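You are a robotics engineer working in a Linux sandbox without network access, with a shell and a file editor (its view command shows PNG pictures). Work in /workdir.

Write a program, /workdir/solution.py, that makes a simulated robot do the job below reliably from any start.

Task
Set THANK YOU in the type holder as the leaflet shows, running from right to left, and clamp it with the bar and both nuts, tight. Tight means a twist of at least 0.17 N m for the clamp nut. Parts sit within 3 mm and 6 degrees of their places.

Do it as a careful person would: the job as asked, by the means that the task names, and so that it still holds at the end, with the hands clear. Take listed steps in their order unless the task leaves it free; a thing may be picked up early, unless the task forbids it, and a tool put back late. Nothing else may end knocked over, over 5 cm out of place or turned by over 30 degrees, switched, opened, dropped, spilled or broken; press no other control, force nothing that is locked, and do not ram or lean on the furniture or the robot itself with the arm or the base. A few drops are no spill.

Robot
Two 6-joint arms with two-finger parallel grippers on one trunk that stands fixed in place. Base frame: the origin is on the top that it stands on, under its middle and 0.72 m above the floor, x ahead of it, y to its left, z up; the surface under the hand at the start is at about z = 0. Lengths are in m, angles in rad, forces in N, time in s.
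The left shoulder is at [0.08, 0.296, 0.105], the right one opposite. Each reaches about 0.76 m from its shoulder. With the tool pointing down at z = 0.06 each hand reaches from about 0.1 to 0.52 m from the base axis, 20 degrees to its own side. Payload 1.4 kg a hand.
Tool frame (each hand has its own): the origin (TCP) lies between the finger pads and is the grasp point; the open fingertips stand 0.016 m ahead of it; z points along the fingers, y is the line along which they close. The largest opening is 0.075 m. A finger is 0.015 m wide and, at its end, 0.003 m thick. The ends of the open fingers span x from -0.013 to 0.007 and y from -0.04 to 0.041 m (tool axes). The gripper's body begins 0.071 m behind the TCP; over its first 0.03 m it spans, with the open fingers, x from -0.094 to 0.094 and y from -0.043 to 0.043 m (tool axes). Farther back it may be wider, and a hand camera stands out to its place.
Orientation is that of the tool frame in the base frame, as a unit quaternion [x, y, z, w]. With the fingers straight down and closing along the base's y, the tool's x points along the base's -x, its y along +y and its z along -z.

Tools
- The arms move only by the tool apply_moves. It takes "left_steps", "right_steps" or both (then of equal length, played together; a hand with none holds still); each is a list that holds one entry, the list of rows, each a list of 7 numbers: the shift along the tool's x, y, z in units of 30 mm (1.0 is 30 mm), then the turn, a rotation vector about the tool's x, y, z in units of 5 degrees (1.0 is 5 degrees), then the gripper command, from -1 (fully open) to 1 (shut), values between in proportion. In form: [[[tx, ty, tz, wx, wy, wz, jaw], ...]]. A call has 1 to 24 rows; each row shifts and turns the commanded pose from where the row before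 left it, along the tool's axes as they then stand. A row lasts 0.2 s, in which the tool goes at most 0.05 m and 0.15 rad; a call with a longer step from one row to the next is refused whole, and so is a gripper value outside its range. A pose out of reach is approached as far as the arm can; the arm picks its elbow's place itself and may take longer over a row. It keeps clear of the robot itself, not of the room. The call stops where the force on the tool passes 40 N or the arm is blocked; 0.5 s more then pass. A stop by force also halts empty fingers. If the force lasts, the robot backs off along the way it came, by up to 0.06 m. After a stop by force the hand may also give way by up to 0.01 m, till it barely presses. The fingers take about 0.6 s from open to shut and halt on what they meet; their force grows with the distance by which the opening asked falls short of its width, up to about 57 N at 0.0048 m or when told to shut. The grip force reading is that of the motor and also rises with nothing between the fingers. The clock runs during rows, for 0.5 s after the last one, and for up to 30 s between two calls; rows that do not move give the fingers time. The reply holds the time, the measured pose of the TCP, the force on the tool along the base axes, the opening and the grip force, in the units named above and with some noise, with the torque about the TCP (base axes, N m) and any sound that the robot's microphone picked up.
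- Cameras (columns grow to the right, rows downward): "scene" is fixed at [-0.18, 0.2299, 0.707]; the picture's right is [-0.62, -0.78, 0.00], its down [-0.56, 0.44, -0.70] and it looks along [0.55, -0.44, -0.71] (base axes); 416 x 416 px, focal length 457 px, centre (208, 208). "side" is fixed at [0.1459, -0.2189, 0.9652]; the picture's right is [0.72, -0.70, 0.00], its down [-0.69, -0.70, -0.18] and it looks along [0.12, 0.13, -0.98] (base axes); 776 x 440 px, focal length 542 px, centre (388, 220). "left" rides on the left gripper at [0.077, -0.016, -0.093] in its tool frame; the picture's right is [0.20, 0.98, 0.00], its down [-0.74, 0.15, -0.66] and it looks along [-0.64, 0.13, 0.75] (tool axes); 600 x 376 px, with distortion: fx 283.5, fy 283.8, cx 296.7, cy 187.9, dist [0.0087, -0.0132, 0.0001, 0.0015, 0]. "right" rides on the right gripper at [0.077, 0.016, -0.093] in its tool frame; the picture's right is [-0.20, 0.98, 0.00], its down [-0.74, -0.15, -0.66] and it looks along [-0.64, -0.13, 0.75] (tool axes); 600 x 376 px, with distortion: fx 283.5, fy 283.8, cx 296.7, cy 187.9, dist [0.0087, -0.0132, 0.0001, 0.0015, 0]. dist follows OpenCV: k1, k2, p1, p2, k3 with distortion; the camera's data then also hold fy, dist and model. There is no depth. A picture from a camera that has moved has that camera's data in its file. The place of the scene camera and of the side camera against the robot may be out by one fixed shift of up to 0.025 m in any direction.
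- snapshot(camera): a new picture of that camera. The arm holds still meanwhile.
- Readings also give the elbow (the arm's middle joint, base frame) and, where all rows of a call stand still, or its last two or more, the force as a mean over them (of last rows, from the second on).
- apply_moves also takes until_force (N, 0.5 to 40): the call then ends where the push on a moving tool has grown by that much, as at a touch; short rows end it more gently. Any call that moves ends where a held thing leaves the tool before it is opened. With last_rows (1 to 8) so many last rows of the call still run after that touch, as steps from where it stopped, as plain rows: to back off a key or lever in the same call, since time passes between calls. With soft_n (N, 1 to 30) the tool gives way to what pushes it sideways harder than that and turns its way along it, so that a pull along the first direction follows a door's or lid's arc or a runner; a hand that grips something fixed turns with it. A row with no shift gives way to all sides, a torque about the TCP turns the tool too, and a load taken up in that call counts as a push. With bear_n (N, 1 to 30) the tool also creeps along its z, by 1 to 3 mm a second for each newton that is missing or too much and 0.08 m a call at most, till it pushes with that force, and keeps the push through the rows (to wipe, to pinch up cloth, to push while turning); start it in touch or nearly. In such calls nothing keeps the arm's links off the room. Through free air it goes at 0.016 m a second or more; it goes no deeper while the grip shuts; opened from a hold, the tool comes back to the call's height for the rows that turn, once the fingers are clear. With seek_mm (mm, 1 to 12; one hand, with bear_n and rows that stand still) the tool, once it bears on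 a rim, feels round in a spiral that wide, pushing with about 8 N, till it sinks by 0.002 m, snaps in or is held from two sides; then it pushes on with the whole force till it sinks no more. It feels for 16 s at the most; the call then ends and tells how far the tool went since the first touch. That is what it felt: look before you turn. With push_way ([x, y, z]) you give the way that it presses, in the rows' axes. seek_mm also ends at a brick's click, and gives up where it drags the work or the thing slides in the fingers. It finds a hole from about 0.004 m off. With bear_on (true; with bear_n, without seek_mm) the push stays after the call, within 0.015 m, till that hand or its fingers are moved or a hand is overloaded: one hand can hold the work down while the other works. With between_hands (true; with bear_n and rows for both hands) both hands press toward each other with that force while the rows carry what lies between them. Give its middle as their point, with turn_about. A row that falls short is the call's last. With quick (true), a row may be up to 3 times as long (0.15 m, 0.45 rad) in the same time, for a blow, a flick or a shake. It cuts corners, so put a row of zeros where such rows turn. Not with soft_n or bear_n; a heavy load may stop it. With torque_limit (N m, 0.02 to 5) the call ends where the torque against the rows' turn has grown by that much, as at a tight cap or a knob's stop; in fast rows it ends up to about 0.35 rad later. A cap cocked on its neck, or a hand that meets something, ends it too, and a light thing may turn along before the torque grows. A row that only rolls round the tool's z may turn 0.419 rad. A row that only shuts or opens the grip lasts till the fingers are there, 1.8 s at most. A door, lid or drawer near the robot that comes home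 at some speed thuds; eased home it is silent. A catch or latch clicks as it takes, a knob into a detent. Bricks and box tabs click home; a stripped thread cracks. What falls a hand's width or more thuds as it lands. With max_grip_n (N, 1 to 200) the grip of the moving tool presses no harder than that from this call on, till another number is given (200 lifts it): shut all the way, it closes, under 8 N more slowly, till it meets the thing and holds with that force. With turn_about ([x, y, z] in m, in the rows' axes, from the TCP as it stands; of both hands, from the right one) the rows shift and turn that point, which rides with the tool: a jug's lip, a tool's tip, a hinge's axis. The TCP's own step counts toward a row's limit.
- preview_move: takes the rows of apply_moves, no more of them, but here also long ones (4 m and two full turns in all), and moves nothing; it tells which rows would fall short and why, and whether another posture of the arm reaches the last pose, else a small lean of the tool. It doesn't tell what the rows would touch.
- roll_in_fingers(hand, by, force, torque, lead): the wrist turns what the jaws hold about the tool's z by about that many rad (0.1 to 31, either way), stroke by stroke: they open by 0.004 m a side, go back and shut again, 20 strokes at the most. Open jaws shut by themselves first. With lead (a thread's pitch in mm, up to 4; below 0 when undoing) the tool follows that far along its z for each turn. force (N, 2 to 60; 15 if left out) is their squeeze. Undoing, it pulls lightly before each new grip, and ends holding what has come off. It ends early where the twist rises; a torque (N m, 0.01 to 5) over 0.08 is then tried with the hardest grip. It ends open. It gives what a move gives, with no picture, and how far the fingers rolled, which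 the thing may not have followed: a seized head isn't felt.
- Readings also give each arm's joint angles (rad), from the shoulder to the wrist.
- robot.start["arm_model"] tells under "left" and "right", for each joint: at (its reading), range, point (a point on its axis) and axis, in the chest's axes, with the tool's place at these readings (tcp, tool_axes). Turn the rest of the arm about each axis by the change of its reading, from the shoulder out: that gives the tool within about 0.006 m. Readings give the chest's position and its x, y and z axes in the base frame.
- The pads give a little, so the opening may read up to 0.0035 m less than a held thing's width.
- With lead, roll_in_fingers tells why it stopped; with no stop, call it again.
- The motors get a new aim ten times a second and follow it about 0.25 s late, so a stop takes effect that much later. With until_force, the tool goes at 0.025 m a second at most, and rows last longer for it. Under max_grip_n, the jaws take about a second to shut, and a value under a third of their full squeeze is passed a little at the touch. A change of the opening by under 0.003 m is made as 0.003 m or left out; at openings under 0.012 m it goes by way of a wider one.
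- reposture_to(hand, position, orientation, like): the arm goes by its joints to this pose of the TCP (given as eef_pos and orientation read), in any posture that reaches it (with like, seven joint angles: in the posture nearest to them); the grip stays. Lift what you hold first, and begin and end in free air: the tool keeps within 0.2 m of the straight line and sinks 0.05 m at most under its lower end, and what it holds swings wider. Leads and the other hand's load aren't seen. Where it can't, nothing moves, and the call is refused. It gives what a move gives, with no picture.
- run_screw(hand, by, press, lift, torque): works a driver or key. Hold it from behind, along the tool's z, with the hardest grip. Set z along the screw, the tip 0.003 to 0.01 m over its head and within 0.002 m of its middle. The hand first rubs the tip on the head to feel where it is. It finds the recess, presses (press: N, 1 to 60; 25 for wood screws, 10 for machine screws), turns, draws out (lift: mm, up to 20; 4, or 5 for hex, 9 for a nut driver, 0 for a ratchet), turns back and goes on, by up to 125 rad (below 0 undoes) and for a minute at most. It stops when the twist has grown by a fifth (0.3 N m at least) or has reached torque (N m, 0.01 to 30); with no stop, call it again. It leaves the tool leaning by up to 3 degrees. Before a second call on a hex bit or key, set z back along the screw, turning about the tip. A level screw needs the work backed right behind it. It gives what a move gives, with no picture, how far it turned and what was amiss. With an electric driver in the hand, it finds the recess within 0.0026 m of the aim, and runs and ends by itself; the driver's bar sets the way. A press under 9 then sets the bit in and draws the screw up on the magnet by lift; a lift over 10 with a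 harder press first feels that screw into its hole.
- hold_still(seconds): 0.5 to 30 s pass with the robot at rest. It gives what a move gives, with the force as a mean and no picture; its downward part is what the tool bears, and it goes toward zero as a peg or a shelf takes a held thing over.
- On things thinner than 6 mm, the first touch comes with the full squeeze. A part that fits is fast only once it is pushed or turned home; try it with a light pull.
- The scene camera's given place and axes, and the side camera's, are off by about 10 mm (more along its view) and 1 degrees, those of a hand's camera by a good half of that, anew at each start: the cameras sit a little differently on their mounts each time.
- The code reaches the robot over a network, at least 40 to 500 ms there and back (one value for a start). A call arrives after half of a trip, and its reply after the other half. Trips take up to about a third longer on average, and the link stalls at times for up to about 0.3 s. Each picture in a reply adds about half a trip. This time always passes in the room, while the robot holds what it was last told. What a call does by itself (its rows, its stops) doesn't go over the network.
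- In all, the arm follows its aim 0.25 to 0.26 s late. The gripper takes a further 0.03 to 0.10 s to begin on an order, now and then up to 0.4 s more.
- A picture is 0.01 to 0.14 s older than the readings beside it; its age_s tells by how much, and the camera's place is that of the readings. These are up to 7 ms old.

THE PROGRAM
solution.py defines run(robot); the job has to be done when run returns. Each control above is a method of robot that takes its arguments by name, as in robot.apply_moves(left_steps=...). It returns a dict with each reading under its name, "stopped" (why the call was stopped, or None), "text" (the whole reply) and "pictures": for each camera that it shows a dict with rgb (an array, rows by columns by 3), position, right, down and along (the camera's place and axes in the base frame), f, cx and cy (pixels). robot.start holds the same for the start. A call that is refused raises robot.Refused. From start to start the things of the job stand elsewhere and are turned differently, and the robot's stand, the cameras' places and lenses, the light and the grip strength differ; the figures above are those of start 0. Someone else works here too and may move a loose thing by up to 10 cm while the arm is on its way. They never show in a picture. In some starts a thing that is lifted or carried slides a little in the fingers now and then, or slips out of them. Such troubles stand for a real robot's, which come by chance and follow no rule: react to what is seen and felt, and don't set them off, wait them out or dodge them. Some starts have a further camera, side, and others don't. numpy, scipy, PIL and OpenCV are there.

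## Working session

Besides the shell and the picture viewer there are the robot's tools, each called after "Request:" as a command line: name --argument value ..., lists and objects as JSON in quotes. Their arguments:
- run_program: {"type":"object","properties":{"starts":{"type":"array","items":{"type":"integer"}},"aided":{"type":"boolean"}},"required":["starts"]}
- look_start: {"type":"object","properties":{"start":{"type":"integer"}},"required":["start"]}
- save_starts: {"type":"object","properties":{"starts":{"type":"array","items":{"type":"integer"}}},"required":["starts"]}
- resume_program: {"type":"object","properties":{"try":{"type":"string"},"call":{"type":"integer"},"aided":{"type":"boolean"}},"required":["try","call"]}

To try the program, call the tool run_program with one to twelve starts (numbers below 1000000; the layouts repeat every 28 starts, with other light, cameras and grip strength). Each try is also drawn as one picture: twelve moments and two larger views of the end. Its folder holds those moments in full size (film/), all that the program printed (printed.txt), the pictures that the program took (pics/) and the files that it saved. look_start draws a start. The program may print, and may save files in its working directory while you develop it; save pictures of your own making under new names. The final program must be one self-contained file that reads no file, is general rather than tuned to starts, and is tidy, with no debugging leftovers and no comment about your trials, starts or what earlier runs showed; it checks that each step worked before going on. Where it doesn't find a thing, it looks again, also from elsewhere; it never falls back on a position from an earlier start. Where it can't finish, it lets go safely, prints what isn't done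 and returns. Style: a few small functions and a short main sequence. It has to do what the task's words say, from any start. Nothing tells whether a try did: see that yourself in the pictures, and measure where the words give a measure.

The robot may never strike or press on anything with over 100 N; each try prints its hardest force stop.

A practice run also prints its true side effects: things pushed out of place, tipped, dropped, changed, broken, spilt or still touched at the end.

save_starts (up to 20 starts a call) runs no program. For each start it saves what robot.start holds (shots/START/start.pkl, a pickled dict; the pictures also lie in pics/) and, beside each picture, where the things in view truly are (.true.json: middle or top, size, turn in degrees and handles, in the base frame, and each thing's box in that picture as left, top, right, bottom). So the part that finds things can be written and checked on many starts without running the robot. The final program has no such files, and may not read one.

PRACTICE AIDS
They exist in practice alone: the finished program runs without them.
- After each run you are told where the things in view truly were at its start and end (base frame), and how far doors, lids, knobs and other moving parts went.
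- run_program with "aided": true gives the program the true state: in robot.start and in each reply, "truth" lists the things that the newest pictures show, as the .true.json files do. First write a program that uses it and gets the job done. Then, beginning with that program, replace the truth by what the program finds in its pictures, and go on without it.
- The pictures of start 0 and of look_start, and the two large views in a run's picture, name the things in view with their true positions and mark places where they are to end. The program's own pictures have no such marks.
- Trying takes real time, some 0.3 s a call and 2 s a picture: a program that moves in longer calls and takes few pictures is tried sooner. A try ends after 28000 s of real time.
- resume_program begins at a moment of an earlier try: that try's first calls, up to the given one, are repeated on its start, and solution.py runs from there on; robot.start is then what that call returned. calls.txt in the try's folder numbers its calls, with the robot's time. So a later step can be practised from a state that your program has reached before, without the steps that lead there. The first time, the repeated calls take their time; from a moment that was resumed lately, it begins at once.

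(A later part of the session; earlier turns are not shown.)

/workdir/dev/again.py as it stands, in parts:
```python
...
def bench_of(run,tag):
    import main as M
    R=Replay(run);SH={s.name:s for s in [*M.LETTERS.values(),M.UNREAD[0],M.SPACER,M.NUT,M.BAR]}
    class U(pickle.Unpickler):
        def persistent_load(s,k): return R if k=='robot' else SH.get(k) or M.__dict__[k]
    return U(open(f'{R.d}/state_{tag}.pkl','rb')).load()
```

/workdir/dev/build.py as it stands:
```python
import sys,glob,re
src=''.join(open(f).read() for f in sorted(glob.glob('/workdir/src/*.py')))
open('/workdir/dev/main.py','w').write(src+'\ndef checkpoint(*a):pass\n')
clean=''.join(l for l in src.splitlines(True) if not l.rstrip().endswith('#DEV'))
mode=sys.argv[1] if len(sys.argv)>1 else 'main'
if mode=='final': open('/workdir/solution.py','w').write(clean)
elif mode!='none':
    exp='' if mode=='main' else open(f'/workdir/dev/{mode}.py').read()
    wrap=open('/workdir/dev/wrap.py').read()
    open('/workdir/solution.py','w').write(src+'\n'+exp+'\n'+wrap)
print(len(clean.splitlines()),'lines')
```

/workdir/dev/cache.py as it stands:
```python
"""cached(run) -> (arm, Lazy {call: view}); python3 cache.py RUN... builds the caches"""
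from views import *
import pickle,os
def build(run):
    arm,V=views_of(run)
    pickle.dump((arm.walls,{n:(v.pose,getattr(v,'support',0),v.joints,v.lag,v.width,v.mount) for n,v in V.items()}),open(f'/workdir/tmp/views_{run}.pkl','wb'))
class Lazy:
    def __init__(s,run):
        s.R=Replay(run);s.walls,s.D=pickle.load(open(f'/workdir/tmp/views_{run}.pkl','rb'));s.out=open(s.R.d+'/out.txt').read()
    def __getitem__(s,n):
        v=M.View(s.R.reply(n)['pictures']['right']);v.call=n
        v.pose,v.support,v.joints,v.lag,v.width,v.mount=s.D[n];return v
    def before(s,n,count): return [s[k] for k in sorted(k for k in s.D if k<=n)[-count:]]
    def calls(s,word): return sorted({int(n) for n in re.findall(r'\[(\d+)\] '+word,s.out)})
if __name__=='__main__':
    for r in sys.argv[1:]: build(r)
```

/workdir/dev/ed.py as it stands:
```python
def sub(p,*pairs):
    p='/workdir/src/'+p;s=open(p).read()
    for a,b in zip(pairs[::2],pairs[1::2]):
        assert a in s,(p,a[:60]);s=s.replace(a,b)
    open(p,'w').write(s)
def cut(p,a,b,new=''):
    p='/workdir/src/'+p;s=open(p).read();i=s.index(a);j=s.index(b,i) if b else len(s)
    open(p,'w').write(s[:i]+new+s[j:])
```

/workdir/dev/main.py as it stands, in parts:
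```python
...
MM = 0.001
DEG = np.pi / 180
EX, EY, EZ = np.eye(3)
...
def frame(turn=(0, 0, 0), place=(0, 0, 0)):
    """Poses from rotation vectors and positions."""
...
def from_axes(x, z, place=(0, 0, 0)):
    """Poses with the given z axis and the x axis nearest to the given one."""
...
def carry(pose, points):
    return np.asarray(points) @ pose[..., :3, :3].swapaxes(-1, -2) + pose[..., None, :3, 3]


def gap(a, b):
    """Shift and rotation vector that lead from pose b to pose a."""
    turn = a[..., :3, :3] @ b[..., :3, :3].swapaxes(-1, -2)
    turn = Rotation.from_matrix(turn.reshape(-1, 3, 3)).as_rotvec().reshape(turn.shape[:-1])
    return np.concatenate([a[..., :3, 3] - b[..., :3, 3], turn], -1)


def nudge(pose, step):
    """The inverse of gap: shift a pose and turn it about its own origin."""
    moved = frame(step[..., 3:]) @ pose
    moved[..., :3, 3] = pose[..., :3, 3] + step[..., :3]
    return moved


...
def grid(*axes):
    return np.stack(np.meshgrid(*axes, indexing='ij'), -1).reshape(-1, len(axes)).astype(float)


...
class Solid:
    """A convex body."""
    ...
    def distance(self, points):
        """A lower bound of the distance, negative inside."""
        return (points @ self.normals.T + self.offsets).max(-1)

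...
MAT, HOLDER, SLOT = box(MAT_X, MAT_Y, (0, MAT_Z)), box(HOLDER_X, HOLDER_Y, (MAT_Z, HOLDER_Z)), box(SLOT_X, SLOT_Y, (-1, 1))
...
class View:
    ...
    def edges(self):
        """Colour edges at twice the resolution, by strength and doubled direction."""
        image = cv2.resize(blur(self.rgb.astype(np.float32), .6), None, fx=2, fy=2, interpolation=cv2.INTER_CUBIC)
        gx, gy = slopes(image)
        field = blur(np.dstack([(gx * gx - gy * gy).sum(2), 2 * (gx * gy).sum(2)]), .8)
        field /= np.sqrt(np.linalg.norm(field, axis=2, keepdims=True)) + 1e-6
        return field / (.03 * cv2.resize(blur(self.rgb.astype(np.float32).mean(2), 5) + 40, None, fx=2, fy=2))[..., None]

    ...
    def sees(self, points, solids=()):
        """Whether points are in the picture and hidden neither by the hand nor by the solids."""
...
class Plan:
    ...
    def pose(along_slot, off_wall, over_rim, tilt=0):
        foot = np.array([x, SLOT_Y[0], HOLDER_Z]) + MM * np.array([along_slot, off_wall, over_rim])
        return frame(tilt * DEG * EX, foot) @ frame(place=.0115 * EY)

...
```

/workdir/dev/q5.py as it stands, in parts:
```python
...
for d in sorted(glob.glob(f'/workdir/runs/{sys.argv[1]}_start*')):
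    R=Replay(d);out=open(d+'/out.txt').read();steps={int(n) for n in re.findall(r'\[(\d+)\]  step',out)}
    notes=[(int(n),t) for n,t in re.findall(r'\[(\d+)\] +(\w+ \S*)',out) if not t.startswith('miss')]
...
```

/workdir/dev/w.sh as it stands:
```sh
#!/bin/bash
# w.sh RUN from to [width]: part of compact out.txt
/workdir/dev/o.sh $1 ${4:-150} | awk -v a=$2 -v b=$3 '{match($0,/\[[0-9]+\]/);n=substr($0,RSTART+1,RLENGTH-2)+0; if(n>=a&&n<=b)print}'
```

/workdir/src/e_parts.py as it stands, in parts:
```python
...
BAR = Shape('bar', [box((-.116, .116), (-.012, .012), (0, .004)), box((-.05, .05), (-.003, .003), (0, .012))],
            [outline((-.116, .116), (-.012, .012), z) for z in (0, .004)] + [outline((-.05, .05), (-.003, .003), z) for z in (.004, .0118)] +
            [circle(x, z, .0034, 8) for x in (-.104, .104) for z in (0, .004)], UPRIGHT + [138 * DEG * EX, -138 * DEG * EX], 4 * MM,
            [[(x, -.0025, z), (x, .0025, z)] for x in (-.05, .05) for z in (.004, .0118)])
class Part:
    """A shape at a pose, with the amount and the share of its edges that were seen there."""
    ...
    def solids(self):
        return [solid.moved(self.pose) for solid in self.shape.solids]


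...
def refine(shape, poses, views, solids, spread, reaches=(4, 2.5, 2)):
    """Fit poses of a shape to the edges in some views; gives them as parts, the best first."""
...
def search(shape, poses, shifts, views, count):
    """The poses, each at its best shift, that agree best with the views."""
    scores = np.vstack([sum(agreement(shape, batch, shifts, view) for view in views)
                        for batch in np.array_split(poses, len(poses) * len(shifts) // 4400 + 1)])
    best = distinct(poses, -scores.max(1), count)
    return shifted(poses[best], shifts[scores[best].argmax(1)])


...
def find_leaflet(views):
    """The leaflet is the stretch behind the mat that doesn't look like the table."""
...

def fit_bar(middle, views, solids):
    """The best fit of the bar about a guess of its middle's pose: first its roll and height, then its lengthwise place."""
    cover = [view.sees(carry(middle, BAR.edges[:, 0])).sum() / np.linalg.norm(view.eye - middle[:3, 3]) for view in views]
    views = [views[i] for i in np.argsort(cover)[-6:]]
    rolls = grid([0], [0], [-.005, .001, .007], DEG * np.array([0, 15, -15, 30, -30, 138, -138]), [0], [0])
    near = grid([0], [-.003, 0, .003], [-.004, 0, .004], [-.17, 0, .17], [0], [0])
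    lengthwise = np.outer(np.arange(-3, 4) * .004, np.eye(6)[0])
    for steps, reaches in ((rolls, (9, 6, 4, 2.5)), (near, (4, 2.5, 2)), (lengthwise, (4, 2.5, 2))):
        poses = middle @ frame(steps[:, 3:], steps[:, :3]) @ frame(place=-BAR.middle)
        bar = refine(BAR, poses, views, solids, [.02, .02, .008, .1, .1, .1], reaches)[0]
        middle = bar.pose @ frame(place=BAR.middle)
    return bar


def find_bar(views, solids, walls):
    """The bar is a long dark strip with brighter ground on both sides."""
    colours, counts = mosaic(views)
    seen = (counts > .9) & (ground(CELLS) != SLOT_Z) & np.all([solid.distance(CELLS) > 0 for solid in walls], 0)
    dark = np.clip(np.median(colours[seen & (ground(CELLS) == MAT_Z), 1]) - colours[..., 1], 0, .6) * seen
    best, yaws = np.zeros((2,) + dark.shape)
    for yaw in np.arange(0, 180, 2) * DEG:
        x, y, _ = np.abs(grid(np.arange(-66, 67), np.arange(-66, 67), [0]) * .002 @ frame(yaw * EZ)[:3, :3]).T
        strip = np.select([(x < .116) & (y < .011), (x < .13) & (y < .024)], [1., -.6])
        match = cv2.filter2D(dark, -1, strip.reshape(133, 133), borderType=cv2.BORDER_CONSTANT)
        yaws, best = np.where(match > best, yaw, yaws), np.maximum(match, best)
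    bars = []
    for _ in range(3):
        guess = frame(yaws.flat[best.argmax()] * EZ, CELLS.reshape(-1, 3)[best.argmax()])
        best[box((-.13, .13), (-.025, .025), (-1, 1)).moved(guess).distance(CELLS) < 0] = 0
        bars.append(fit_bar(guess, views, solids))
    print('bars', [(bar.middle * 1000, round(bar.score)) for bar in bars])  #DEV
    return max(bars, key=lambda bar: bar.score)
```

```bash
cd /workdir; cp -r src tmp/src_bak6; grep -h -E '\] (bars|inspect bar)' runs/03[2456]_*/out.txt /dev/null -H | cut -c1-260 | sed 's#runs/##; s#/out.txt##; s/array//g' | awk '{print}' | head -120
```

```text
032_start34:[71] bars [(([  0.06, 119.69,  24.41]), 660), (([-119.9 ,   49.23,   15.24]), -157), (([ 0.58, 42.44, 17.46]), 120)]
032_start34:[237] bars [(([-2.5 , 39.4 , 16.36]), 150), (([  0.1 , 119.85,  24.19]), 502), (([-119.61,   44.01,   19.64]), -28)]
032_start34:[694] inspect bar [ 0.01 -0.04 -0.04  0.02  0.13  0.06] 432 0.85
032_start34:[739] inspect bar [-0.29 -0.14  0.2   0.46  0.05  0.  ] 382 0.76
032_start47:[65] bars [(([ 44.56, 157.92,  17.97]), 525), (([142.16, 165.73,   9.26]), -28), (([-69.69, 118.55,  14.9 ]), -106)]
032_start48:[65] bars [(([ 29.2 , 165.52,  18.22]), 339), (([-81.79, 169.76,  21.45]), -45), (([143.63, 133.83,  15.44]), -113)]
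032_start48:[640] inspect bar [ 0.25  2.12 -0.66  2.16 -0.28  1.12] 260 0.66
032_start48:[681] inspect bar [ 1.19  5.96  0.23  0.95  0.01 -2.12] 272 0.67
032_start48:[724] inspect bar [-0.18  0.06 -0.19  1.65  0.11  0.23] 196 0.63
032_start54:[65] bars [(([ 15.79, 176.74,  11.34]), 541), (([139.55, 170.27,  20.78]), 8), (([-107.42,  174.71,    3.13]), 52)]
032_start54:[769] bars [(([ 15.54, 177.12,  11.13]), 440), (([-4.44, 46.59, 21.4 ]), 155), (([135.57, 169.62,  19.93]), 16)]
032_start54:[1046] bars [(([ 15.7 , 177.17,  11.01]), 399), (([ 0.81, 39.19, 16.49]), 186), (([135.76, 172.97,  11.93]), 11)]
032_start54:[1125] bars [(([ 15.66, 177.2 ,  11.  ]), 417), (([ 2.77, 44.1 , 17.7 ]), 114), (([158.12, 172.27,  11.22]), -13)]
032_start54:[1215] bars [(([ 15.49, 177.26,  10.77]), 432), (([ 1.5 , 42.1 , 17.26]), 147), (([155.83, 172.51,   9.9 ]), -46)]
032_start54:[1304] bars [(([ 15.62, 177.2 ,  11.05]), 383), (([ 5.6 , 44.92, 20.06]), 127), (([135.15, 173.73,  18.65]), -14)]
032_start54:[1384] bars [(([ 15.59, 177.22,  11.22]), 416), (([ 6.28, 43.01, 17.59]), 137), (([156.53, 172.36,  10.63]), -13)]
032_start54:[1499] inspect bar [ 0.01  0.19 -0.1  -0.32 -0.09 -0.15] 296 0.69
032_start54:[1540] inspect bar [-5.03  5.5   0.3   0.72  0.    0.82] 334 0.77
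032_start54:[1606] inspect bar [ 0.08 -0.49  0.22  1.09 -0.03  0.04] 304 0.72
032_start58:[67] bars [(([  0.14, 119.78,  24.21]), 486), (([-118.89,  126.36,   10.22]), -55), (([ 3.31, 48.01, 22.86]), 96)]
032_start58:[674] inspect bar [-0.04 -0.06 -0.1  -0.34 -0.04  0.01] 365 0.72
032_start58:[727] inspect bar [ 0.56  0.27 -0.23  0.61  0.1  -0.15] 263 0.69
032_start59:[65] bars [(([ -0.01, 119.77,  24.34]), 572), (([-93.83, 101.57,  10.81]), -103), (([-355.  ,  -97.73,   15.15]), -117)]
032_start61:[65] bars [(([ 13.06, 134.53,  24.78]), 286), (([-95.38,  96.47,   8.81]), -143), (([124.99, 178.94,   9.42]), -17)]
032_start61:[186] bars [(([ 14.21, 132.83,  27.51]), 101), (([ 1.53, 45.34, 18.94]), 48), (([  -8.5 , -288.34,    5.66]), -49)]
032_start61:[255] bars [(([ 13.28, 136.61,  22.37]), 333), (([ 5.79, 42.69, 17.03]), 97), (([-116.44,   34.56,   14.97]), -45)]
032_start61:[323] bars [(([ 13.95, 135.35,  24.03]), 219), (([-1.79, 40.49, 17.6 ]), 110), (([-369.23,  -88.6 ,    2.11]), -126)]
032_start61:[392] bars [(([ 13.28, 136.58,  22.31]), 224), (([ 0.5 , 43.2 , 17.36]), 96), (([-110.63,   34.25,   14.73]), -59)]
032_start61:[461] bars [(([ 13.31, 136.61,  22.34]), 350), (([-1.95, 39.34, 16.29]), 114), (([ -18.37, -293.21,   15.14]), -33)]
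032_start64:[65] bars [(([  9.15, 171.48,  13.86]), 358), (([-125.39,  173.34,   20.65]), -53), (([-351.59, -188.07,    8.88]), -82)]
034_start65:[69] bars [(([  0.06, 119.66,  24.31]), 513), (([-59.85,  42.22,  17.21]), 97), (([-119.95,  130.28,   13.3 ]), -114)]
034_start65:[688] inspect bar [ 0.    0.13 -0.12 -0.    0.02  0.07] 373 0.73
034_start65:[729] inspect bar [-0.11 -0.33  0.11  1.21  0.05  0.02] 297 0.66
034_start68:[64] bars [(([ -8.91, 127.93,  14.13]), 710), (([85.74, 64.44,  4.41]), 9), (([-145.75,   58.46,   11.69]), -148)]
034_start68:[675] inspect bar [-0.1  -0.06 -0.02  0.37 -0.18  0.07] 503 0.8
034_start68:[738] inspect bar [ 0.68 -0.24  0.12  1.37  0.13 -0.11] 291 0.69
034_start70:[63] bars [(([  0.01, 119.69,  24.44]), 603), (([ 8.24, 45.37,  7.4 ]), 54), (([-110.22,   31.17,    8.92]), -67)]
034_start70:[416] bars [(([  0.08, 119.59,  24.52]), 416), (([-403.2 , -107.8 ,    6.19]), -132), (([ 7.56, 44.94, 18.43]), 180)]
034_start70:[704] inspect bar [-0.12  0.36 -0.61 -0.03  0.05 -0.07] 418 0.8
034_start70:[741] inspect bar [-0.16 -0.54  0.23  0.63  0.08  0.09] 380 0.75
034_start72:[67] bars [(([  0.17, 119.69,  24.42]), 443), (([-108.86,  124.48,   11.55]), -38), (([-120.8 ,  102.42,   17.15]), -148)]
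034_start72:[772] inspect bar [ 0.07  0.05 -0.18  0.6   0.05  0.  ] 296 0.74
034_start72:[810] inspect bar [-0.3  -0.27  0.11  1.22  0.01  0.01] 277 0.66
034_start74:[65] bars [(([  0.12, 119.75,  24.4 ]), 668), (([-120.1 ,  111.48,   16.14]), -85), (([142.79, 121.73,   3.34]), 77)]
034_start74:[336] bars [(([ -0.03, 120.  ,  24.03]), 567), (([-125.36,  105.34,   21.58]), -105), (([ 5.19, 48.3 ,  2.86]), 136)]
034_start74:[658] inspect bar [ 0.07 -0.09  0.08  0.25  0.12  0.11] 335 0.78
034_start74:[698] inspect bar [-0.29 -0.16  0.24  0.9   0.09 -0.1 ] 256 0.72
034_start81:[66] bars [(([  0.06, 119.68,  24.45]), 624), (([-121.84,   24.27,   18.13]), -128), (([-262.55, -255.82,   10.15]), -51)]
034_start81:[679] inspect bar [-0.07  0.16 -0.22  0.49  0.13  0.09] 360 0.78
034_start81:[724] inspect bar [ 0.6   0.07  0.02  1.33  0.08 -0.04] 239 0.7
034_start83:[72] bars [(([ 46.24, 162.84,  14.05]), 670), (([-72.71, 170.46,  15.94]), -6), (([-104.82,   39.24,   17.32]), -146)]
034_start83:[249] bars [(([ 46.16, 162.83,  14.29]), 615), (([ 0.65, 44.55, 18.13]), 196), (([-408.96,  -26.7 ,   -0.01]), -105)]
034_start87:[65] bars [(([  0.16, 119.78,  24.4 ]), 603), (([-130.76,   47.19,   19.79]), -157), (([-378.68, -109.13,   24.01]), -106)]
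035_start60:[68] bars [(([ 12.14, 198.98,   6.7 ]), 387), (([-107.27,  203.72,    8.71]), 1), (([-2.55, 42.22, 17.23]), 121)]
035_start71:[66] bars [(([ -6.94, 109.87,  24.19]), 653), (([-67.83, 105.71,  23.08]), -69), (([ 4.58, 46.7 ,  6.82]), 82)]
036_start105:[64] bars [(([ -0.01, 119.7 ,  24.45]), 526), (([-3.08, 46.75, 21.37]), 94), (([-124.41,  105.16,    8.4 ]), -107)]
036_start105:[614] bars [(([-0.48, 42.6 , 17.39]), 133), (([  0.06, 119.71,  24.39]), 413), (([-114.52,   42.49,   17.34]), 1)]
036_start105:[680] bars [(([ -1.15, 125.97,  17.73]), 82), (([ 3.8 , 38.6 , 16.54]), 247), (([-371.12,  -75.23,    8.62]), -59)]
036_start105:[747] bars [(([  4.59, 127.77,  10.46]), 110), (([ 0.14, 42.6 , 17.3 ]), 190), (([-414.37, -146.39,   20.3 ]), -28)]
036_start105:[976] inspect bar [ -1.51  -1.1   -1.53 -26.69  -0.12   0.07] 204 0.65
036_start105:[989] inspect bar [ 6.22  0.19  0.1   0.92  0.   -0.02] 183 0.63
036_start105:[1002] inspect bar [-2.79 -4.15 -1.66 -2.27  0.03  0.03] 188 0.98
036_start105:[1015] inspect bar [-6.4   0.43  0.4   2.51 -0.09 -0.06] 188 0.98
036_start105:[1028] inspect bar [8.72 3.98 1.48 1.11 0.07 0.08] 201 0.65
036_start105:[1041] inspect bar [-0.07  3.01 -5.   26.44 -0.2  -0.15] 138 0.68
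036_start105:[1054] inspect bar [ -2.2   -7.72   3.14 -31.39   0.22   0.14] 181 0.98
036_start105:[1067] inspect bar [-0.88  0.71  0.15  3.4  -0.   -0.  ] 188 0.98
036_start111:[68] bars [(([ 46.1 , 162.76,  14.06]), 503), (([-136.31, -263.32,   15.32]), -90), (([-408.11,   21.96,   22.11]), -50)]
036_start111:[369] bars [(([ 46.04, 162.92,  14.11]), 426), (([ 5.19, 44.62, 18.14]), 142), (([-87.76, 166.34,   8.22]), -51)]
036_start111:[820] inspect bar [ 0.06 -0.   -0.13  0.57 -0.06 -0.  ] 288 0.67
036_start111:[866] inspect bar [-0.27  0.31 -0.44  1.73  0.03 -0.01] 271 0.67
036_start115:[68] bars [(([ -0.08, 119.67,  24.37]), 617), (([-369.02, -157.4 ,   -3.37]), -78), (([-349.18, -140.97,   22.47]), -82)]
036_start115:[704] inspect bar [-0.03  0.14 -0.23  0.49 -0.04 -0.05] 402 0.76
036_start115:[747] inspect bar [-0.27 -0.33  0.08  1.14  0.04 -0.01] 296 0.73
036_start84:[67] bars [(([ 60.75, 134.75,  23.84]), 514), (([-48.26, 104.18,  29.16]), -112), (([19.31, 45.92, 11.62]), -3)]
036_start84:[568] inspect bar [-0.28  0.11 -0.21  0.16 -0.01 -0.06] 343 0.74
036_start84:[613] inspect bar [ 0.97 -0.09  0.2   0.93  0.16  0.02] 292 0.72
036_start95:[66] bars [(([ 17.61, 160.71,  18.13]), 490), (([-104.42,  175.65,   -0.82]), 11), (([-345.91, -126.81,   21.74]), -45)]
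036_start95:[510] bars [(([ 17.54, 161.24,  18.13]), 570), (([ 5.58, 39.71, 16.67]), 170), (([-93.31, 174.72,  -3.87]), -77)]
036_start95:[616] inspect bar [-0.24  0.43 -0.14 -0.01  0.01  0.08] 447 0.78
036_start95:[657] inspect bar [ 0.6   0.83 -7.92 -4.95 -0.01  0.17] 73 0.45
036_start95:[722] bars [(([ 5.76, 43.62, 17.7 ]), 131), (([ -1.24, 112.89,  24.17]), 446), (([131.31,  45.42,   2.83]), 28)]
036_start95:[735] inspect bar [-0.01  0.05 -0.05  0.51  0.02 -0.03] 325 0.79
036_start95:[776] inspect bar [ 0.72 -0.4   0.08  0.97  0.1   0.08] 309 0.72
036_start97:[66] bars [(([-12.67, 104.29,  21.  ]), 705), (([-128.72,  139.82,   19.85]), 139), (([ -77.6 , -237.49,   14.06]), -135)]
036_start97:[593] bars [(([-0.14, 46.64, 21.67]), 132), (([-12.51, 104.38,  20.84]), 571), (([ -75.24, -236.25,   12.73]), -96)]
036_start97:[649] inspect bar [-0.09  0.01  0.01  0.46 -0.12 -0.01] 439 0.77
036_start97:[688] inspect bar [ 0.63 -0.55  0.16  1.    0.09  0.03] 322 0.74
036_start99:[68] bars [(([ -6.88, 109.84,  16.21]), 413), (([-113.31,   29.66,    9.79]), -80), (([ 0.4 , 41.45, 18.14]), 174)]
```

```bash
cd /workdir; cat dev/truth.py | head -50; cat dev/views.py; ls runs/036_start105 | head -40
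```

```text
import json,glob,numpy as np,pickle,os
def things(s):
    d={}
    best=[]
    for f in glob.glob(f'/workdir/shots/{s}/pics/*.true.json'):
        for t in json.load(open(f))['things']:
            k=(t['name'],tuple(t['centre']))
            d.setdefault(k,t)
    return list(d.values())
STARTS=sorted(int(os.path.basename(p)) for p in glob.glob('/workdir/shots/*'))
if __name__=='__main__':
    for s in STARTS:
        T=things(s)
        H=[t for t in T if t['name']=='type holder'][0]
        B=[t for t in T if 'board' in t['name']][0]
        a=np.radians(H['yaw']); R=np.array([[np.cos(a),np.sin(a)],[-np.sin(a),np.cos(a)]])
        o=[]
        for t in sorted(T,key=lambda t:t['name']):
            if t is H or t is B: continue
            p=R@(np.array(t['centre'][:2])-H['centre'][:2])*1000
            n=t['name'].replace('letter ','').replace(' type','').replace('blank spacer','_').replace('clamp ','')
            o.append(f"{n}({p[0]:.0f},{p[1]:.0f},{(t['yaw']-H['yaw']+180)%360-180:.0f}"+(f",T{t['tilt']}" if t['tilt'] else '')+(",off" if t['foot_top_z'][0]<0.004 else '')+")")
        pb=R@(np.array(B['centre'][:2])-H['centre'][:2])*1000
        print(s,H['centre'][:2],H['yaw'],'B',pb.round(),B['yaw'],len(T),' '.join(o))
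"""views_of(run): all snapshots of a run, located with the CURRENT main (no replay of decisions)"""
from again import *
import main as M
cv2.setNumThreads(1)
def views_of(run,upto=10**6,hook=None):
    R=Replay(run);pictures=R.start['pictures']
    arm=M.Arm(R,'right',M.find_mat([pictures[n] for n in ('scene','side') if n in pictures]));V={};first=[]
    ncal=int(re.match(r'\[(\d+)\]',open(R.d+'/out.txt').read())[1])
    for n in range(1,min(upto+1,len(R.L))):
        name,kw,r=R.L[n]
        if name=='snapshot':
            R.n=n-1;v=arm.snapshot();v.call=n;V[n]=v;v.truth=r.get('truth')
            if n>ncal:
                if hook:hook(arm,v)
                arm.locate(v)
            else:first.append(v)
        elif isinstance(r,dict) and 'right_joint angles' in r and name!='preview_move':
            arm.reply=r;arm.track(np.delete(arm.reading('joint angles'),2))
        if n==ncal:
            with contextlib.redirect_stdout(io.StringIO()):arm.calibrate(first)
            arm.walls=[M.leaflet(),*M.furniture(arm)]
    return arm,V
calls.txt
film
film.png
log.pkl
out.txt
pics
printed.txt
solution.py
state_0.pkl
state_1.pkl
state_10.pkl
state_11.pkl
state_2.pkl
state_3.pkl
state_4.pkl
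state_5.pkl
state_6.pkl
state_7.pkl
state_8.pkl
state_9.pkl
```

```bash
cd /workdir/dev; python3 - <<'E'
from ed import *
cut('e_parts.py','def fit_bar','def find_bar','''def fit_bar(middle, views, solids):
    """The best fit of the bar about a guess of its middle's pose: first across its length, in ever finer steps, then along it."""
    cover = [view.sees(carry(middle, BAR.edges[:, 0])).sum() / np.linalg.norm(view.eye - middle[:3, 3]) for view in views]
    views = [views[i] for i in np.argsort(cover)[-6:]]
    rolls, bars = [0, 15, -15, 30, -30, 138, -138], []
    for *steps, reaches in (([0], [-8, 0, 8], [-4, 6], rolls[:1] + rolls[3:], (9, 6, 4, 2.5)), ([0], [0], [-7, 0, 7], rolls, (6, 4, 2.5)),
                            ([0], [-3, 0, 3], [-4, 0, 4], [-10, 0, 10], (4, 2.5, 2)), (range(-12, 13, 4), [0], [0], [0], (4, 2.5, 2))):
        steps, middle = grid(*steps), from_axes(EZ, middle[:3, 0], middle[:3, 3])[:, [2, 1, 0, 3]] * [1, -1, 1, 1] if reaches[0] > 4 else middle
        poses = middle @ frame(steps[:, 3:] * DEG * EX, steps[:, :3] * MM) @ frame(place=-BAR.middle)
        bars += refine(BAR, poses, views, solids, [.02, .02, .008, .1, .1, .1], reaches)
        bar = max(bars, key=lambda bar: (HOLDER.distance(carry(bar.pose, BAR.edges[:, 0])).min() > -3 * MM, bar.score))
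        middle = bar.pose @ frame(place=BAR.middle)
    return bar


''')
E
python3 build.py none
cat > b1.py <<'E'
from cache import *
import time
np.set_printoptions(precision=1,suppress=True,linewidth=200)
for run in sys.argv[1:]:
    L=Lazy(run)
    for n in L.calls('bars'):
        views=L.before(n,22);t=time.time()
        old=re.search(r'\[%d\] bars (.*)'%n,L.out)[1].replace('array','')
        with contextlib.redirect_stdout(io.StringIO()) as o: bar=M.find_bar(views,M.FIXED,[M.find_leaflet(views)]+L.walls[1:])
        print(run,n,re.sub(r'\s+',' ',o.getvalue().replace('array','')),round(bar.support,2),'roll',round(np.degrees(np.arccos(min(1,bar.pose[2,2])))),round(time.time()-t),'s; old',max(map(int,re.findall(r'\), (-?\d+)\)',old))),flush=True)
E
export OMP_NUM_THREADS=1; (timeout 550 python3 b1.py 036_start105 036_start99 036_start95 035_start60 035_start71 034_start83> ../tmp/o1.txt 2>&1 &  timeout 550 python3 b1.py 032_start61 032_start64 032_start47 036_start97 036_start84 > ../tmp/o2.txt 2>&1; wait); cat ../tmp/o1.txt ../tmp/o2.txt
```

```text
1855 lines
036_start105 64 bars [(([ -0. , 119.7, 24.4]), 526), (([ 3.1, 42.3, 17.4]), 145), (([-133.5, 111. , 11.5]), -101)]  0.75 roll 0 9 s; old 526
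036_start105 614 bars [(([-0.5, 42.6, 17.4]), 133), (([ 0.1, 119.7, 24.4]), 414), (([-127.5, 43.7, 17.8]), -16)]  0.76 roll 0 10 s; old 413
036_start105 680 bars [(([ 0. , 119.8, 24.4]), 407), (([ 3.5, 42.1, 17.2]), 163), (([-360.3, -67.3, -7. ]), -70)]  0.74 roll 0 9 s; old 247
036_start105 747 bars [(([ 0. , 119.8, 24.3]), 438), (([ 0.1, 42.6, 17.3]), 190), (([-435.7, -138.9, 22.6]), -23)]  0.71 roll 1 9 s; old 190
036_start99 68 bars [(([ -7. , 109.9, 24.2]), 599), (([-116.2, 28.5, 3.1]), -69), (([ 0.9, 42. , 17.5]), 158)]  0.76 roll 0 9 s; old 413
036_start95 66 bars [(([ 17.6, 160.7, 18.1]), 490), (([-101.5, 175.7, -0.9]), 10), (([-372.5, -132.1, 2.4]), -42)]  0.78 roll 22 10 s; old 490
036_start95 510 bars [(([ 17.5, 161.2, 18.1]), 551), (([-5.4, 42.4, 17.4]), 134), (([-121. , 182.7, 9.6]), -3)]  0.8 roll 22 9 s; old 570
036_start95 722 bars [(([-3.3, 43.9, 17.9]), 144), (([ -1.3, 112.9, 24.2]), 444), (([117.1, 45.4, 2.8]), 28)]  0.77 roll 0 9 s; old 446
035_start60 68 bars [(([ 12.2, 199. , 6.7]), 387), (([-108.1, 210.9, 8.6]), 62), (([ 4.3, 42. , 17.3]), 125)]  0.77 roll 137 9 s; old 387
035_start71 66 bars [(([ -6.9, 109.9, 24.2]), 653), (([-66.8, 97.4, 6.2]), 7), (([ 5.1, 42.3, 17.4]), 143)]  0.83 roll 0 9 s; old 653
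034_start83 72 bars [(([ 46.2, 162.8, 14.1]), 676), (([-82.9, 171.9, 15.8]), -10), (([-119. , 44.3, 3.3]), -142)]  0.82 roll 0 10 s; old 670
034_start83 249 bars [(([ 46.2, 162.8, 14.3]), 615), (([ 0.1, 44.6, 18.2]), 197), (([-408.8, -22.9, 0.3]), -103)]  0.8 roll 0 9 s; old 615
032_start61 65 bars [(([ 13.3, 136.3, 22.7]), 374), (([-98.2, 104. , 7.4]), -139), (([126.7, 181. , 8.2]), -17)]  0.7 roll 23 10 s; old 286
032_start61 186 bars [(([ 13.3, 136.2, 23. ]), 160), (([ 4.7, 46.4, 23.2]), 66), (([ -9.8, -293.1, 33.2]), -19)]  0.53 roll 22 9 s; old 101
032_start61 255 bars [(([ 13.4, 136.5, 22.6]), 351), (([ 1.6, 42.6, 17.2]), 110), (([-124.4, 34.9, 6.3]), -59)]  0.67 roll 23 9 s; old 333
032_start61 323 bars [(([ 13.4, 136.2, 23.1]), 373), (([-15.4, 42.6, 17.3]), 125), (([-388. , -85.1, 18.8]), -108)]  0.65 roll 23 9 s; old 219
032_start61 392 bars [(([ 13.3, 136.3, 22.8]), 255), (([11.4, 43.2, 17.5]), 85), (([-109.5, 39.1, 6.7]), -58)]  0.58 roll 22 9 s; old 224
032_start61 461 bars [(([ 13.3, 136.5, 22.7]), 363), (([ 1.9, 42.6, 17.3]), 110), (([ -27.9, -295.1, 34.4]), -21)]  0.68 roll 23 12 s; old 350
032_start64 65 bars [(([ 9.2, 171.4, 13.9]), 357), (([-124.3, 180.8, 13.9]), -17), (([-344.5, -183.1, 16.1]), -84)]  0.67 roll 17 10 s; old 358
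032_start47 65 bars [(([ 44.6, 157.9, 17.9]), 529), (([142.2, 165.7, 9.3]), -28), (([-72.6, 117.7, 15.5]), -109)]  0.77 roll 13 10 s; old 525
036_start97 66 bars [(([-12.7, 104.3, 21. ]), 706), (([-125.3, 138.8, 19.6]), 152), (([ -78. , -245.1, 17.9]), -92)]  0.82 roll 3 9 s; old 705
036_start97 593 bars [(([ 6.3, 46.7, 21.7]), 145), (([-12.5, 104.4, 20.8]), 572), (([ -78.3, -231. , 13.9]), -109)]  0.8 roll 3 9 s; old 571
036_start84 67 bars [(([ 60.8, 134.8, 23.8]), 517), (([-51.9, 103.8, 28.7]), -115), (([16.5, 42.2, 17.4]), 113)]  0.78 roll 5 9 s; old 514
```

```bash
cd /workdir/dev; python3 - <<'E'
from ed import *
cut('e_parts.py','def fit_bar','def find_bar','''def fit_bar(middle, views, solids):
    """The best fit of the bar about a guess of its middle's pose: first across its length, in ever finer steps, then along it."""
    cover = [view.sees(carry(middle, BAR.edges[:, 0])).sum() / np.linalg.norm(view.eye - middle[:3, 3]) for view in views]
    views, bars = [views[i] for i in np.argsort(cover)[-6:]], []
    for steps, reaches in BAR_SEARCH:
        if reaches[0] > 4:
            middle = from_axes(middle[:3, 0], EZ - middle[2, 0] * middle[:3, 0], middle[:3, 3])
        poses = middle @ frame(steps[:, 3:] * DEG * EX, steps[:, :3] * MM) @ frame(place=-BAR.middle)
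        bars += refine(BAR, poses, views, solids + [HOLDER_FRINGE], [.02, .02, .008, .1, .1, .1], reaches)
        bar = max(bars, key=lambda bar: bar.score)
        middle = bar.pose @ frame(place=BAR.middle)
    return bar


''')
sub('e_parts.py','def fit_bar','''HOLDER_FRINGE = Solid(HOLDER.corners + .003 * np.sign(HOLDER.corners) * (1 - EZ))
BAR_SEARCH = [(grid([0], [-8, 0, 8], [-4, 6], [0, 30, -30, 138, -138]), (9, 6, 4, 2.5)),  # shifts and rolls, and how far to match
              (grid([0], [0], [-7, 0, 7], [0, 15, -15, 30, -30, 138, -138]), (6, 4, 2.5)),
              (grid([0], [-3, 0, 3], [-4, 0, 4], [-10, 0, 10]), (4, 2.5, 2)), (grid(range(-12, 13, 4), [0], [0], [0]), (4, 2.5, 2))]


def fit_bar''')
E
python3 build.py none
cat > b2.py <<'E'
from cache import *
np.set_printoptions(precision=1,suppress=True,linewidth=200)
rng=np.random.default_rng(0)
for run in sys.argv[1:]:
    L=Lazy(run);calls=L.calls('inspect bar')
    b=bench_of(run,11);solids=[s for s in b.solids([p for p in b.loose if p.shape is M.BAR][0])]
    pose=[p for p in b.loose if p.shape is M.BAR][0].pose
    for k,n in enumerate(calls):
        views=L.before(n,4)
        if k%2: g=M.frame(place=[0,M.STUD_Y,M.HOLDER_Z])
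        else: g=pose
        old=re.search(r'\[%d\] inspect bar (.*)'%n,L.out)[1]
        for e in (0,1):
            bar=M.fit_bar(M.nudge(g,e*rng.normal(0,[.003,.005,.002,0,0,.02]))@M.frame(place=M.BAR.middle),views,solids)
            print(run,n,M.gap(bar.pose,g)*np.repeat([1000,57.3],3),round(bar.score),round(bar.support,2),'| old',old[-9:],flush=True)
E
export OMP_NUM_THREADS=1; (timeout 550 python3 b1.py 036_start105 036_start99 036_start95 032_start61 > ../tmp/o1.txt 2>&1 &  timeout 550 python3 b2.py 036_start95 036_start97 036_start84 036_start111 036_start115 034_start72 > ../tmp/o2.txt 2>&1; wait); cat ../tmp/o1.txt ../tmp/o2.txt
```

```text
1860 lines
036_start105 64 bars [(([ -0. , 119.7, 24.4]), 526), (([10.5, 42.2, 17.4]), 147), (([-133.5, 111. , 11.5]), -101)]  0.75 roll 0 9 s; old 526
036_start105 614 bars [(([ 0.1, 42.6, 17.4]), 136), (([ 0.1, 119.7, 24.4]), 414), (([-128.2, 43.9, 15.5]), -45)]  0.76 roll 0 9 s; old 413
036_start105 680 bars [(([ 0. , 119.8, 24.4]), 407), (([ 3.4, 42.2, 17.2]), 165), (([-360.3, -67.3, -7. ]), -70)]  0.74 roll 0 10 s; old 247
036_start105 747 bars [(([ 0. , 119.8, 24.3]), 438), (([ 5.4, 43.1, 17.6]), 150), (([-435.7, -138.9, 22.6]), -23)]  0.71 roll 1 8 s; old 190
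036_start99 68 bars [(([ -7. , 109.9, 24.2]), 599), (([-119.3, 28.9, 12.4]), -67), (([ 1. , 42. , 17.4]), 170)]  0.76 roll 0 9 s; old 413
036_start95 66 bars [(([ 17.6, 160.7, 18.1]), 490), (([-101.5, 175.7, -0.9]), 10), (([-372.5, -132.1, 2.4]), -42)]  0.78 roll 22 9 s; old 490
036_start95 510 bars [(([ 17.5, 161.2, 18.1]), 551), (([ 7.4, 37.9, 23.5]), 93), (([-121. , 182.7, 9.6]), -3)]  0.8 roll 22 9 s; old 570
036_start95 722 bars [(([-3. , 43.8, 18. ]), 133), (([ -1.3, 112.9, 24.2]), 444), (([116.8, 45.4, 2.8]), 32)]  0.77 roll 0 9 s; old 446
032_start61 65 bars [(([ 13.3, 136.3, 22.7]), 374), (([-98.2, 104. , 7.4]), -139), (([126.7, 181. , 8.2]), -17)]  0.7 roll 23 10 s; old 286
032_start61 186 bars [(([ 13.3, 136.2, 23. ]), 160), (([ 2.4, 49.3, 25.1]), 57), (([ -9.8, -293.1, 33.2]), -19)]  0.53 roll 22 9 s; old 101
032_start61 255 bars [(([ 13.4, 136.5, 22.6]), 351), (([-10.8, 42.6, 17.1]), 110), (([-125.9, 32.8, 3.8]), -54)]  0.67 roll 23 9 s; old 333
032_start61 323 bars [(([ 13.4, 136.2, 23.1]), 373), (([-11.7, 40.7, 16.8]), 136), (([-388. , -85.1, 18.8]), -108)]  0.65 roll 23 9 s; old 219
032_start61 392 bars [(([ 13.3, 136.3, 22.8]), 255), (([ 0.3, 39.3, 16.9]), 97), (([-115.3, 27.1, 22.6]), -60)]  0.58 roll 22 9 s; old 224
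032_start61 461 bars [(([ 13.3, 136.5, 22.7]), 363), (([13.3, 37.2, 10.5]), 30), (([ -27.9, -295.1, 34.4]), -21)]  0.68 roll 23 9 s; old 350
036_start95 616 [-0.2  0.4 -0.2 -0.   0.   0.1] 451 0.79 | old  447 0.78
036_start95 616 [-0.2  0.4 -0.2 -0.   0.   0.1] 451 0.79 | old  447 0.78
036_start95 657 [  9.7  -6.6  -7.2 138.2   0.9   2.5] 73 0.94 | old ] 73 0.45
036_start95 657 [ 18.3  -6.9  -7.5 138.   -0.1  -0.1] 92 0.93 | old ] 73 0.45
036_start95 735 [ -7.8   8.3   2.5 158.7 -29.7  17.7] 20 0.38 | old  325 0.79
036_start95 735 [  8.7   4.8   5.3 158.8 -29.7  17.6] 17 0.38 | old  325 0.79
036_start95 776 [ 0.7 -0.4  0.1  0.9  0.1  0.1] 329 0.73 | old  309 0.72
036_start95 776 [ 0.7 -0.4  0.1  0.9  0.1  0.1] 330 0.74 | old  309 0.72
036_start97 649 [-0.1  0.   0.   0.3 -0.1 -0. ] 441 0.77 | old  439 0.77
036_start97 649 [-0.1  0.   0.   0.4 -0.1 -0. ] 441 0.77 | old  439 0.77
036_start97 688 [ 0.6 -0.6  0.2  0.8  0.1  0. ] 326 0.75 | old  322 0.74
036_start97 688 [ 0.6 -0.5  0.1  1.1  0.1  0. ] 331 0.74 | old  322 0.74
036_start84 568 [-0.3  0.1 -0.2 -0.1 -0.1 -0.1] 354 0.74 | old  343 0.74
036_start84 568 [-0.3  0.1 -0.2  0.  -0.1 -0.1] 353 0.74 | old  343 0.74
036_start84 613 [ 1.  -0.1  0.2  0.9  0.2  0. ] 299 0.72 | old  292 0.72
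036_start84 613 [ 1.  -0.1  0.2  0.9  0.2  0. ] 300 0.72 | old  292 0.72
036_start111 820 [ 0.1 -0.  -0.1  0.6 -0.1  0. ] 288 0.67 | old  288 0.67
036_start111 820 [ 0.1 -0.  -0.1  0.6 -0.1  0. ] 288 0.67 | old  288 0.67
036_start111 866 [-0.3  0.4 -0.4  2.  -0.   0. ] 287 0.67 | old  271 0.67
036_start111 866 [-0.3  0.3 -0.4  1.8  0.   0. ] 278 0.67 | old  271 0.67
036_start115 704 [-0.   0.1 -0.2  0.4 -0.  -0.1] 402 0.76 | old  402 0.76
036_start115 704 [-0.   0.1 -0.2  0.4 -0.  -0.1] 402 0.76 | old  402 0.76
036_start115 747 [-0.3 -0.3  0.1  1.1  0.   0. ] 314 0.74 | old  296 0.73
036_start115 747 [-0.3 -0.3  0.1  1.1  0.   0. ] 314 0.74 | old  296 0.73
034_start72 772 [ 0.1  0.  -0.2  0.5  0.1  0. ] 297 0.74 | old  296 0.74
034_start72 772 [ 0.1  0.  -0.2  0.5  0.1  0. ] 297 0.74 | old  296 0.74
034_start72 810 [-0.3 -0.3  0.1  1.1  0.   0. ] 277 0.66 | old  277 0.66
034_start72 810 [-0.3 -0.3  0.1  1.1  0.   0. ] 277 0.66 | old  277 0.66
```

```bash
cd /workdir/dev; python3 - <<'E'
from ed import *
sub('e_parts.py','''HOLDER_FRINGE = Solid(HOLDER.corners + .003 * np.sign(HOLDER.corners) * (1 - EZ))
''','','solids + [HOLDER_FRINGE]','solids','''        middle = bar.pose @ frame(place=BAR.middle)
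    return bar
''','''        middle = bar.pose @ frame(place=BAR.middle)
    return bar if HOLDER.distance(carry(bar.pose, BAR.edges[:, 0])).min() > -3 * MM else Part(BAR, bar.pose)
''')
E
python3 build.py none
export OMP_NUM_THREADS=1; (timeout 550 python3 b1.py 036_start105 036_start99 > ../tmp/o1.txt 2>&1 &  timeout 550 python3 b1.py 036_start95 034_start83 > ../tmp/o2.txt 2>&1; wait); cat ../tmp/o1.txt ../tmp/o2.txt
```

```text
1859 lines
036_start105 64 bars [(([ -0. , 119.7, 24.4]), 526), (([ 3.1, 42.3, 17.4]), 145), (([-133.5, 111. , 11.5]), -101)]  0.75 roll 0 9 s; old 526
036_start105 614 bars [(([-0.5, 42.6, 17.4]), 133), (([ 0.1, 119.7, 24.4]), 414), (([-124.8, 45. , 11.4]), -29)]  0.76 roll 0 9 s; old 413
036_start105 680 bars [(([ 0. , 119.8, 24.4]), 407), (([ 1.2, 33.3, 13.8]), 0), (([-360.3, -67.3, -7. ]), -70)]  0.74 roll 0 9 s; old 247
036_start105 747 bars [(([ 0. , 119.8, 24.3]), 438), (([ 0.1, 42.6, 17.3]), 190), (([-435.7, -138.9, 22.6]), -23)]  0.71 roll 1 9 s; old 190
036_start99 68 bars [(([ -7. , 109.9, 24.2]), 599), (([-116. , 27.4, 5.1]), -64), (([ 2.4, 37.6, 16.7]), 0)]  0.76 roll 0 10 s; old 413
036_start95 66 bars [(([ 17.6, 160.7, 18.1]), 490), (([-101.5, 175.7, -0.9]), 10), (([-372.5, -132.1, 2.4]), -42)]  0.78 roll 22 9 s; old 490
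036_start95 510 bars [(([ 17.5, 161.2, 18.1]), 551), (([ 5.8, 39.7, 16.7]), 0), (([-121. , 182.7, 9.6]), -3)]  0.8 roll 22 9 s; old 570
036_start95 722 bars [(([ 5. , 40.2, 16.6]), 0), (([ -1.3, 112.9, 24.2]), 444), (([124. , 36.6, 17.6]), 0)]  0.77 roll 0 9 s; old 446
034_start83 72 bars [(([ 46.2, 162.8, 14.1]), 676), (([-82.9, 171.9, 15.8]), -10), (([-111.9, 21.3, 0.5]), -55)]  0.82 roll 0 9 s; old 670
034_start83 249 bars [(([ 46.2, 162.8, 14.3]), 615), (([ 0.1, 44.6, 18.2]), 197), (([-408.8, -22.9, 0.3]), -103)]  0.8 roll 0 10 s; old 615
```

```bash
cd /workdir; dev/w.sh 036_start105 530 800 170 | grep -v -E '^ ?[0-9]+ \[' | grep -v ' step' | head -70; cat dev/exp4.py dev/z4.py dev/q4.py dev/build.py dev/wrap.py
```

```text
[531] hold U [-0.06  0.05  0.02  0.2   0.01 -0.16] 39 41 0.7 0.0171 
[535] hold U [ 0.02  0.08  0.01 -0.01 -0.04 -0.26] 40 41 0.7 0.0169 
[546] sight U [-0.29  0.19 -0.08  0.04 -0.09  0.39] 31 0.69 0.66
[546] CHECKPOINT 10 call 546 t 1013.5
[614] bars [(array([-0.48, 42.6 , 17.39]), 133), (array([  0.06, 119.71,  24.39]), 413), (array([-114.52,   42.49,   17.34]), 1)]
[614] examine False unread letter unread letter [279.35 176.48  10.33] 1 35 0.48 4
[614] examine True nut nut [-183.99  186.76    4.12] 0 73 0.71 4
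[614] examine True nut nut [197.99 177.29   8.67] 27 28 0.67 3
[614] examine True None unread letter [279.68 176.78   9.83] 2 44 0.54 4
[680] bars [(array([ -1.15, 125.97,  17.73]), 82), (array([ 3.8 , 38.6 , 16.54]), 247), (array([-371.12,  -75.23,    8.62]), -59)]
[680] examine True nut nut [-183.56  186.85    4.33] 0 38 0.72 2
[680] examine False unread letter unread letter [279.74 176.21  10.53] 7 33 0.5 4
[680] examine True nut nut [197.88 176.89   9.03] 26 38 0.76 3
[680] examine True None unread letter [278.69 181.18  10.1 ] 5 50 0.57 4
[747] bars [(array([  4.59, 127.77,  10.46]), 110), (array([ 0.14, 42.6 , 17.3 ]), 190), (array([-414.37, -146.39,   20.3 ]), -28)]
[747] examine True unread letter spacer [279.28 178.58   9.78] 0 82 0.71 4
[747] examine True nut nut [-183.69  186.85    4.  ] 0 39 0.75 2
[747] examine True nut nut [197.88 176.59   9.55] 28 58 0.71 4
[758] examine True spacer spacer [279.15 178.1   10.47] 1 86 0.74 3
[758] plan spacer 12 8.9 way 0 2 2.3 tool z [ 0.63  0.14 -0.76] [ 0.    7.71 25.19]
[762] sight spacer [ 0.66 -0.14 -0.3  -0.23 -0.34 -0.03] 27 0.73 0.61
[765] sight spacer [ 0.96 -0.02 -0.23 -0.07 -0.17  0.37] 27 0.77 0.56
[775] grasp 0 10.0 9.2
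[776] hold spacer [-1.34  0.13  0.01  0.2  -0.18  0.25] 13 14 0.71 0.0092 
[778] set_down 0 [  0.   114.55  14.26] [0.   0.54 0.84] [-0.    0.12 -0.99]
[779] hold spacer [-0.24 -0.02 -0.    0.06 -0.14  0.02] 16 19 0.8 0.0091 
def run(robot):
    old=restore(robot,'/workdir/runs/020_start7/state_bar.pkl');arm=old.arm
    arm.reply=robot.start;arm.track(np.delete(arm.reading('joint angles'),2));arm.adrift=True;arm.aim=arm.joints;arm.leads=LEADS
    bench=Bench(arm);bench.loose=[p for p in old.parts if p.shape is NUT];bench.placed=[p for p in old.parts if p.shape is not NUT]
    for k,x in enumerate(STUD_X):
        checkpoint(bench,12+k)
        attempt(clamp,bench,x)
    print('DONE')
from again import *
import main as M
np.set_printoptions(suppress=True,linewidth=200,precision=2)
run,tag,a,b=sys.argv[1],sys.argv[2],int(sys.argv[3]),int(sys.argv[4])
arm=bench_of(run,tag).arm
R=Replay(run);print('base',M.carry(arm.ends(arm.state)[0],arm.chain.points)[0]*1000)
for n in range(a,b+1):
    name,kw,r=R.L[n]
    if name=='preview_move':print(n,(r['text'] if isinstance(r,dict) else r)[:330].replace('\n',' '))
    elif isinstance(r,dict) and 'right_joint angles' in r:
        arm.reply=r;arm.track(np.delete(arm.reading('joint angles'),2))
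        print(n,name,arm.tool[:3,3]*1000,arm.tool[:3,2],arm.joints,{k:str(v)[:250] for k,v in r.items() if 'reach' in k},r['stopped'])
"""q4.py RUN a b: commanded vs measured joints"""
from cache import *
from main import *
np.set_printoptions(suppress=True,linewidth=200,precision=1)
def commanded(R):
    ch=Chain(R.start,'right');P=None
    for n,(name,kw,r) in enumerate(R.L):
        if not isinstance(r,dict) or name in('start','snapshot','preview_move'):continue
        q=np.delete(r['right_joint angles'],2)
        if name=='reposture_to':
            if kw['hand']!='right':continue
            P=frame(Rotation.from_quat(kw['orientation']).as_rotvec(),kw['position']);k=0
        else:
            k=len(kw['right_steps'][0])
            for row in np.array(kw['right_steps'][0]):P=P@frame(row[3:6]*5*DEG,row[:3]*.03)
        yield n,name,k,q,P,r,ch
if __name__=='__main__':
    R=Replay(sys.argv[1]);t=0
    for n,name,k,q,P,r,ch in commanded(R):
        if int(sys.argv[2])<=n<=int(sys.argv[3]):print(n,name[:5],k,round(r['time_s']-t,1),q/DEG,(ch.inverse(P,q)-q)/DEG,r['right_gripper_width'],r['right_ft_force'],(ch.room(q)).round(2),[x for x in r if not x.startswith(('left','right_','chest','time','text','pictures','stopped'))])
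        t=r['time_s']
import sys,glob,re
src=''.join(open(f).read() for f in sorted(glob.glob('/workdir/src/*.py')))
open('/workdir/dev/main.py','w').write(src+'\ndef checkpoint(*a):pass\n')
clean=''.join(l for l in src.splitlines(True) if not l.rstrip().endswith('#DEV'))
mode=sys.argv[1] if len(sys.argv)>1 else 'main'
if mode=='final': open('/workdir/solution.py','w').write(clean)
elif mode!='none':
    exp='' if mode=='main' else open(f'/workdir/dev/{mode}.py').read()
    wrap=open('/workdir/dev/wrap.py').read()
    open('/workdir/solution.py','w').write(src+'\n'+exp+'\n'+wrap)
print(len(clean.splitlines()),'lines')
import pickle as _pk, sys as _sys, time as _time, traceback as _tb
class _Logged:
    def __init__(s,robot):
        s._r=robot;s.start=robot.start;s.Refused=robot.Refused;s._f=open('log.pkl','wb');s.n=0;s._put('start',{},robot.start)
    def _put(s,name,kw,r):
        if isinstance(r,dict) and r.get('pictures') and name!='start':
            r=dict(r);r['pictures']={c:{k:v for k,v in p.items() if k!='rgb'} for c,p in r['pictures'].items()}
        _pk.dump((name,kw,r),s._f);s._f.flush()
    def __getattr__(s,name):
        def call(**kw):
            s.n+=1
            try: r=getattr(s._r,name)(**kw)
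            except s.Refused as e:
                s._put(name,kw,str(e));raise
            s._put(name,kw,r);return r
        return call
_run=run
def run(robot):
    cv2.setNumThreads(1)
    lg=_Logged(robot);out=_sys.stdout;f=open('out.txt','w',buffering=1)
    class Tee:
        fresh=True
        def write(s,t):
            f.write((f'[{lg.n}] ' if s.fresh else '')+t);s.fresh=t.endswith('\n')
        def flush(s): pass
    _sys.stdout=Tee();t=_time.time()
    np.set_printoptions(suppress=True,linewidth=200,precision=2)
    try: _run(lg)
    except Exception: f.write(_tb.format_exc());out.write(_tb.format_exc()[-600:])
    finally:
        _sys.stdout=out;f.close();print('real',round(_time.time()-t),'cpu',round(_time.process_time()),'|',open('out.txt').read().strip().split('\n')[-1][:200])
_SH={s.name:s for s in [*LETTERS.values(),UNREAD[0],SPACER,NUT,BAR]}
def checkpoint(bench,tag):
    class P(_pk.Pickler):
        def persistent_id(s,o): return 'robot' if isinstance(o,_Logged) else o.name if isinstance(o,Shape) else o.__name__ if isinstance(o,type) and globals().get(o.__name__) is o and o is not Rotation else None
    with open(f'state_{tag}.pkl','wb') as f:P(f).dump(bench)
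    print('CHECKPOINT',tag,'call',bench.arm.robot.n,'t',bench.arm.reply.get('time_s'))
def restore(robot,path):
    class U(_pk.Unpickler):
        def persistent_load(s,k): return robot if k=='robot' else _SH.get(k) or globals()[k]
    return U(open(path,'rb')).load()
```

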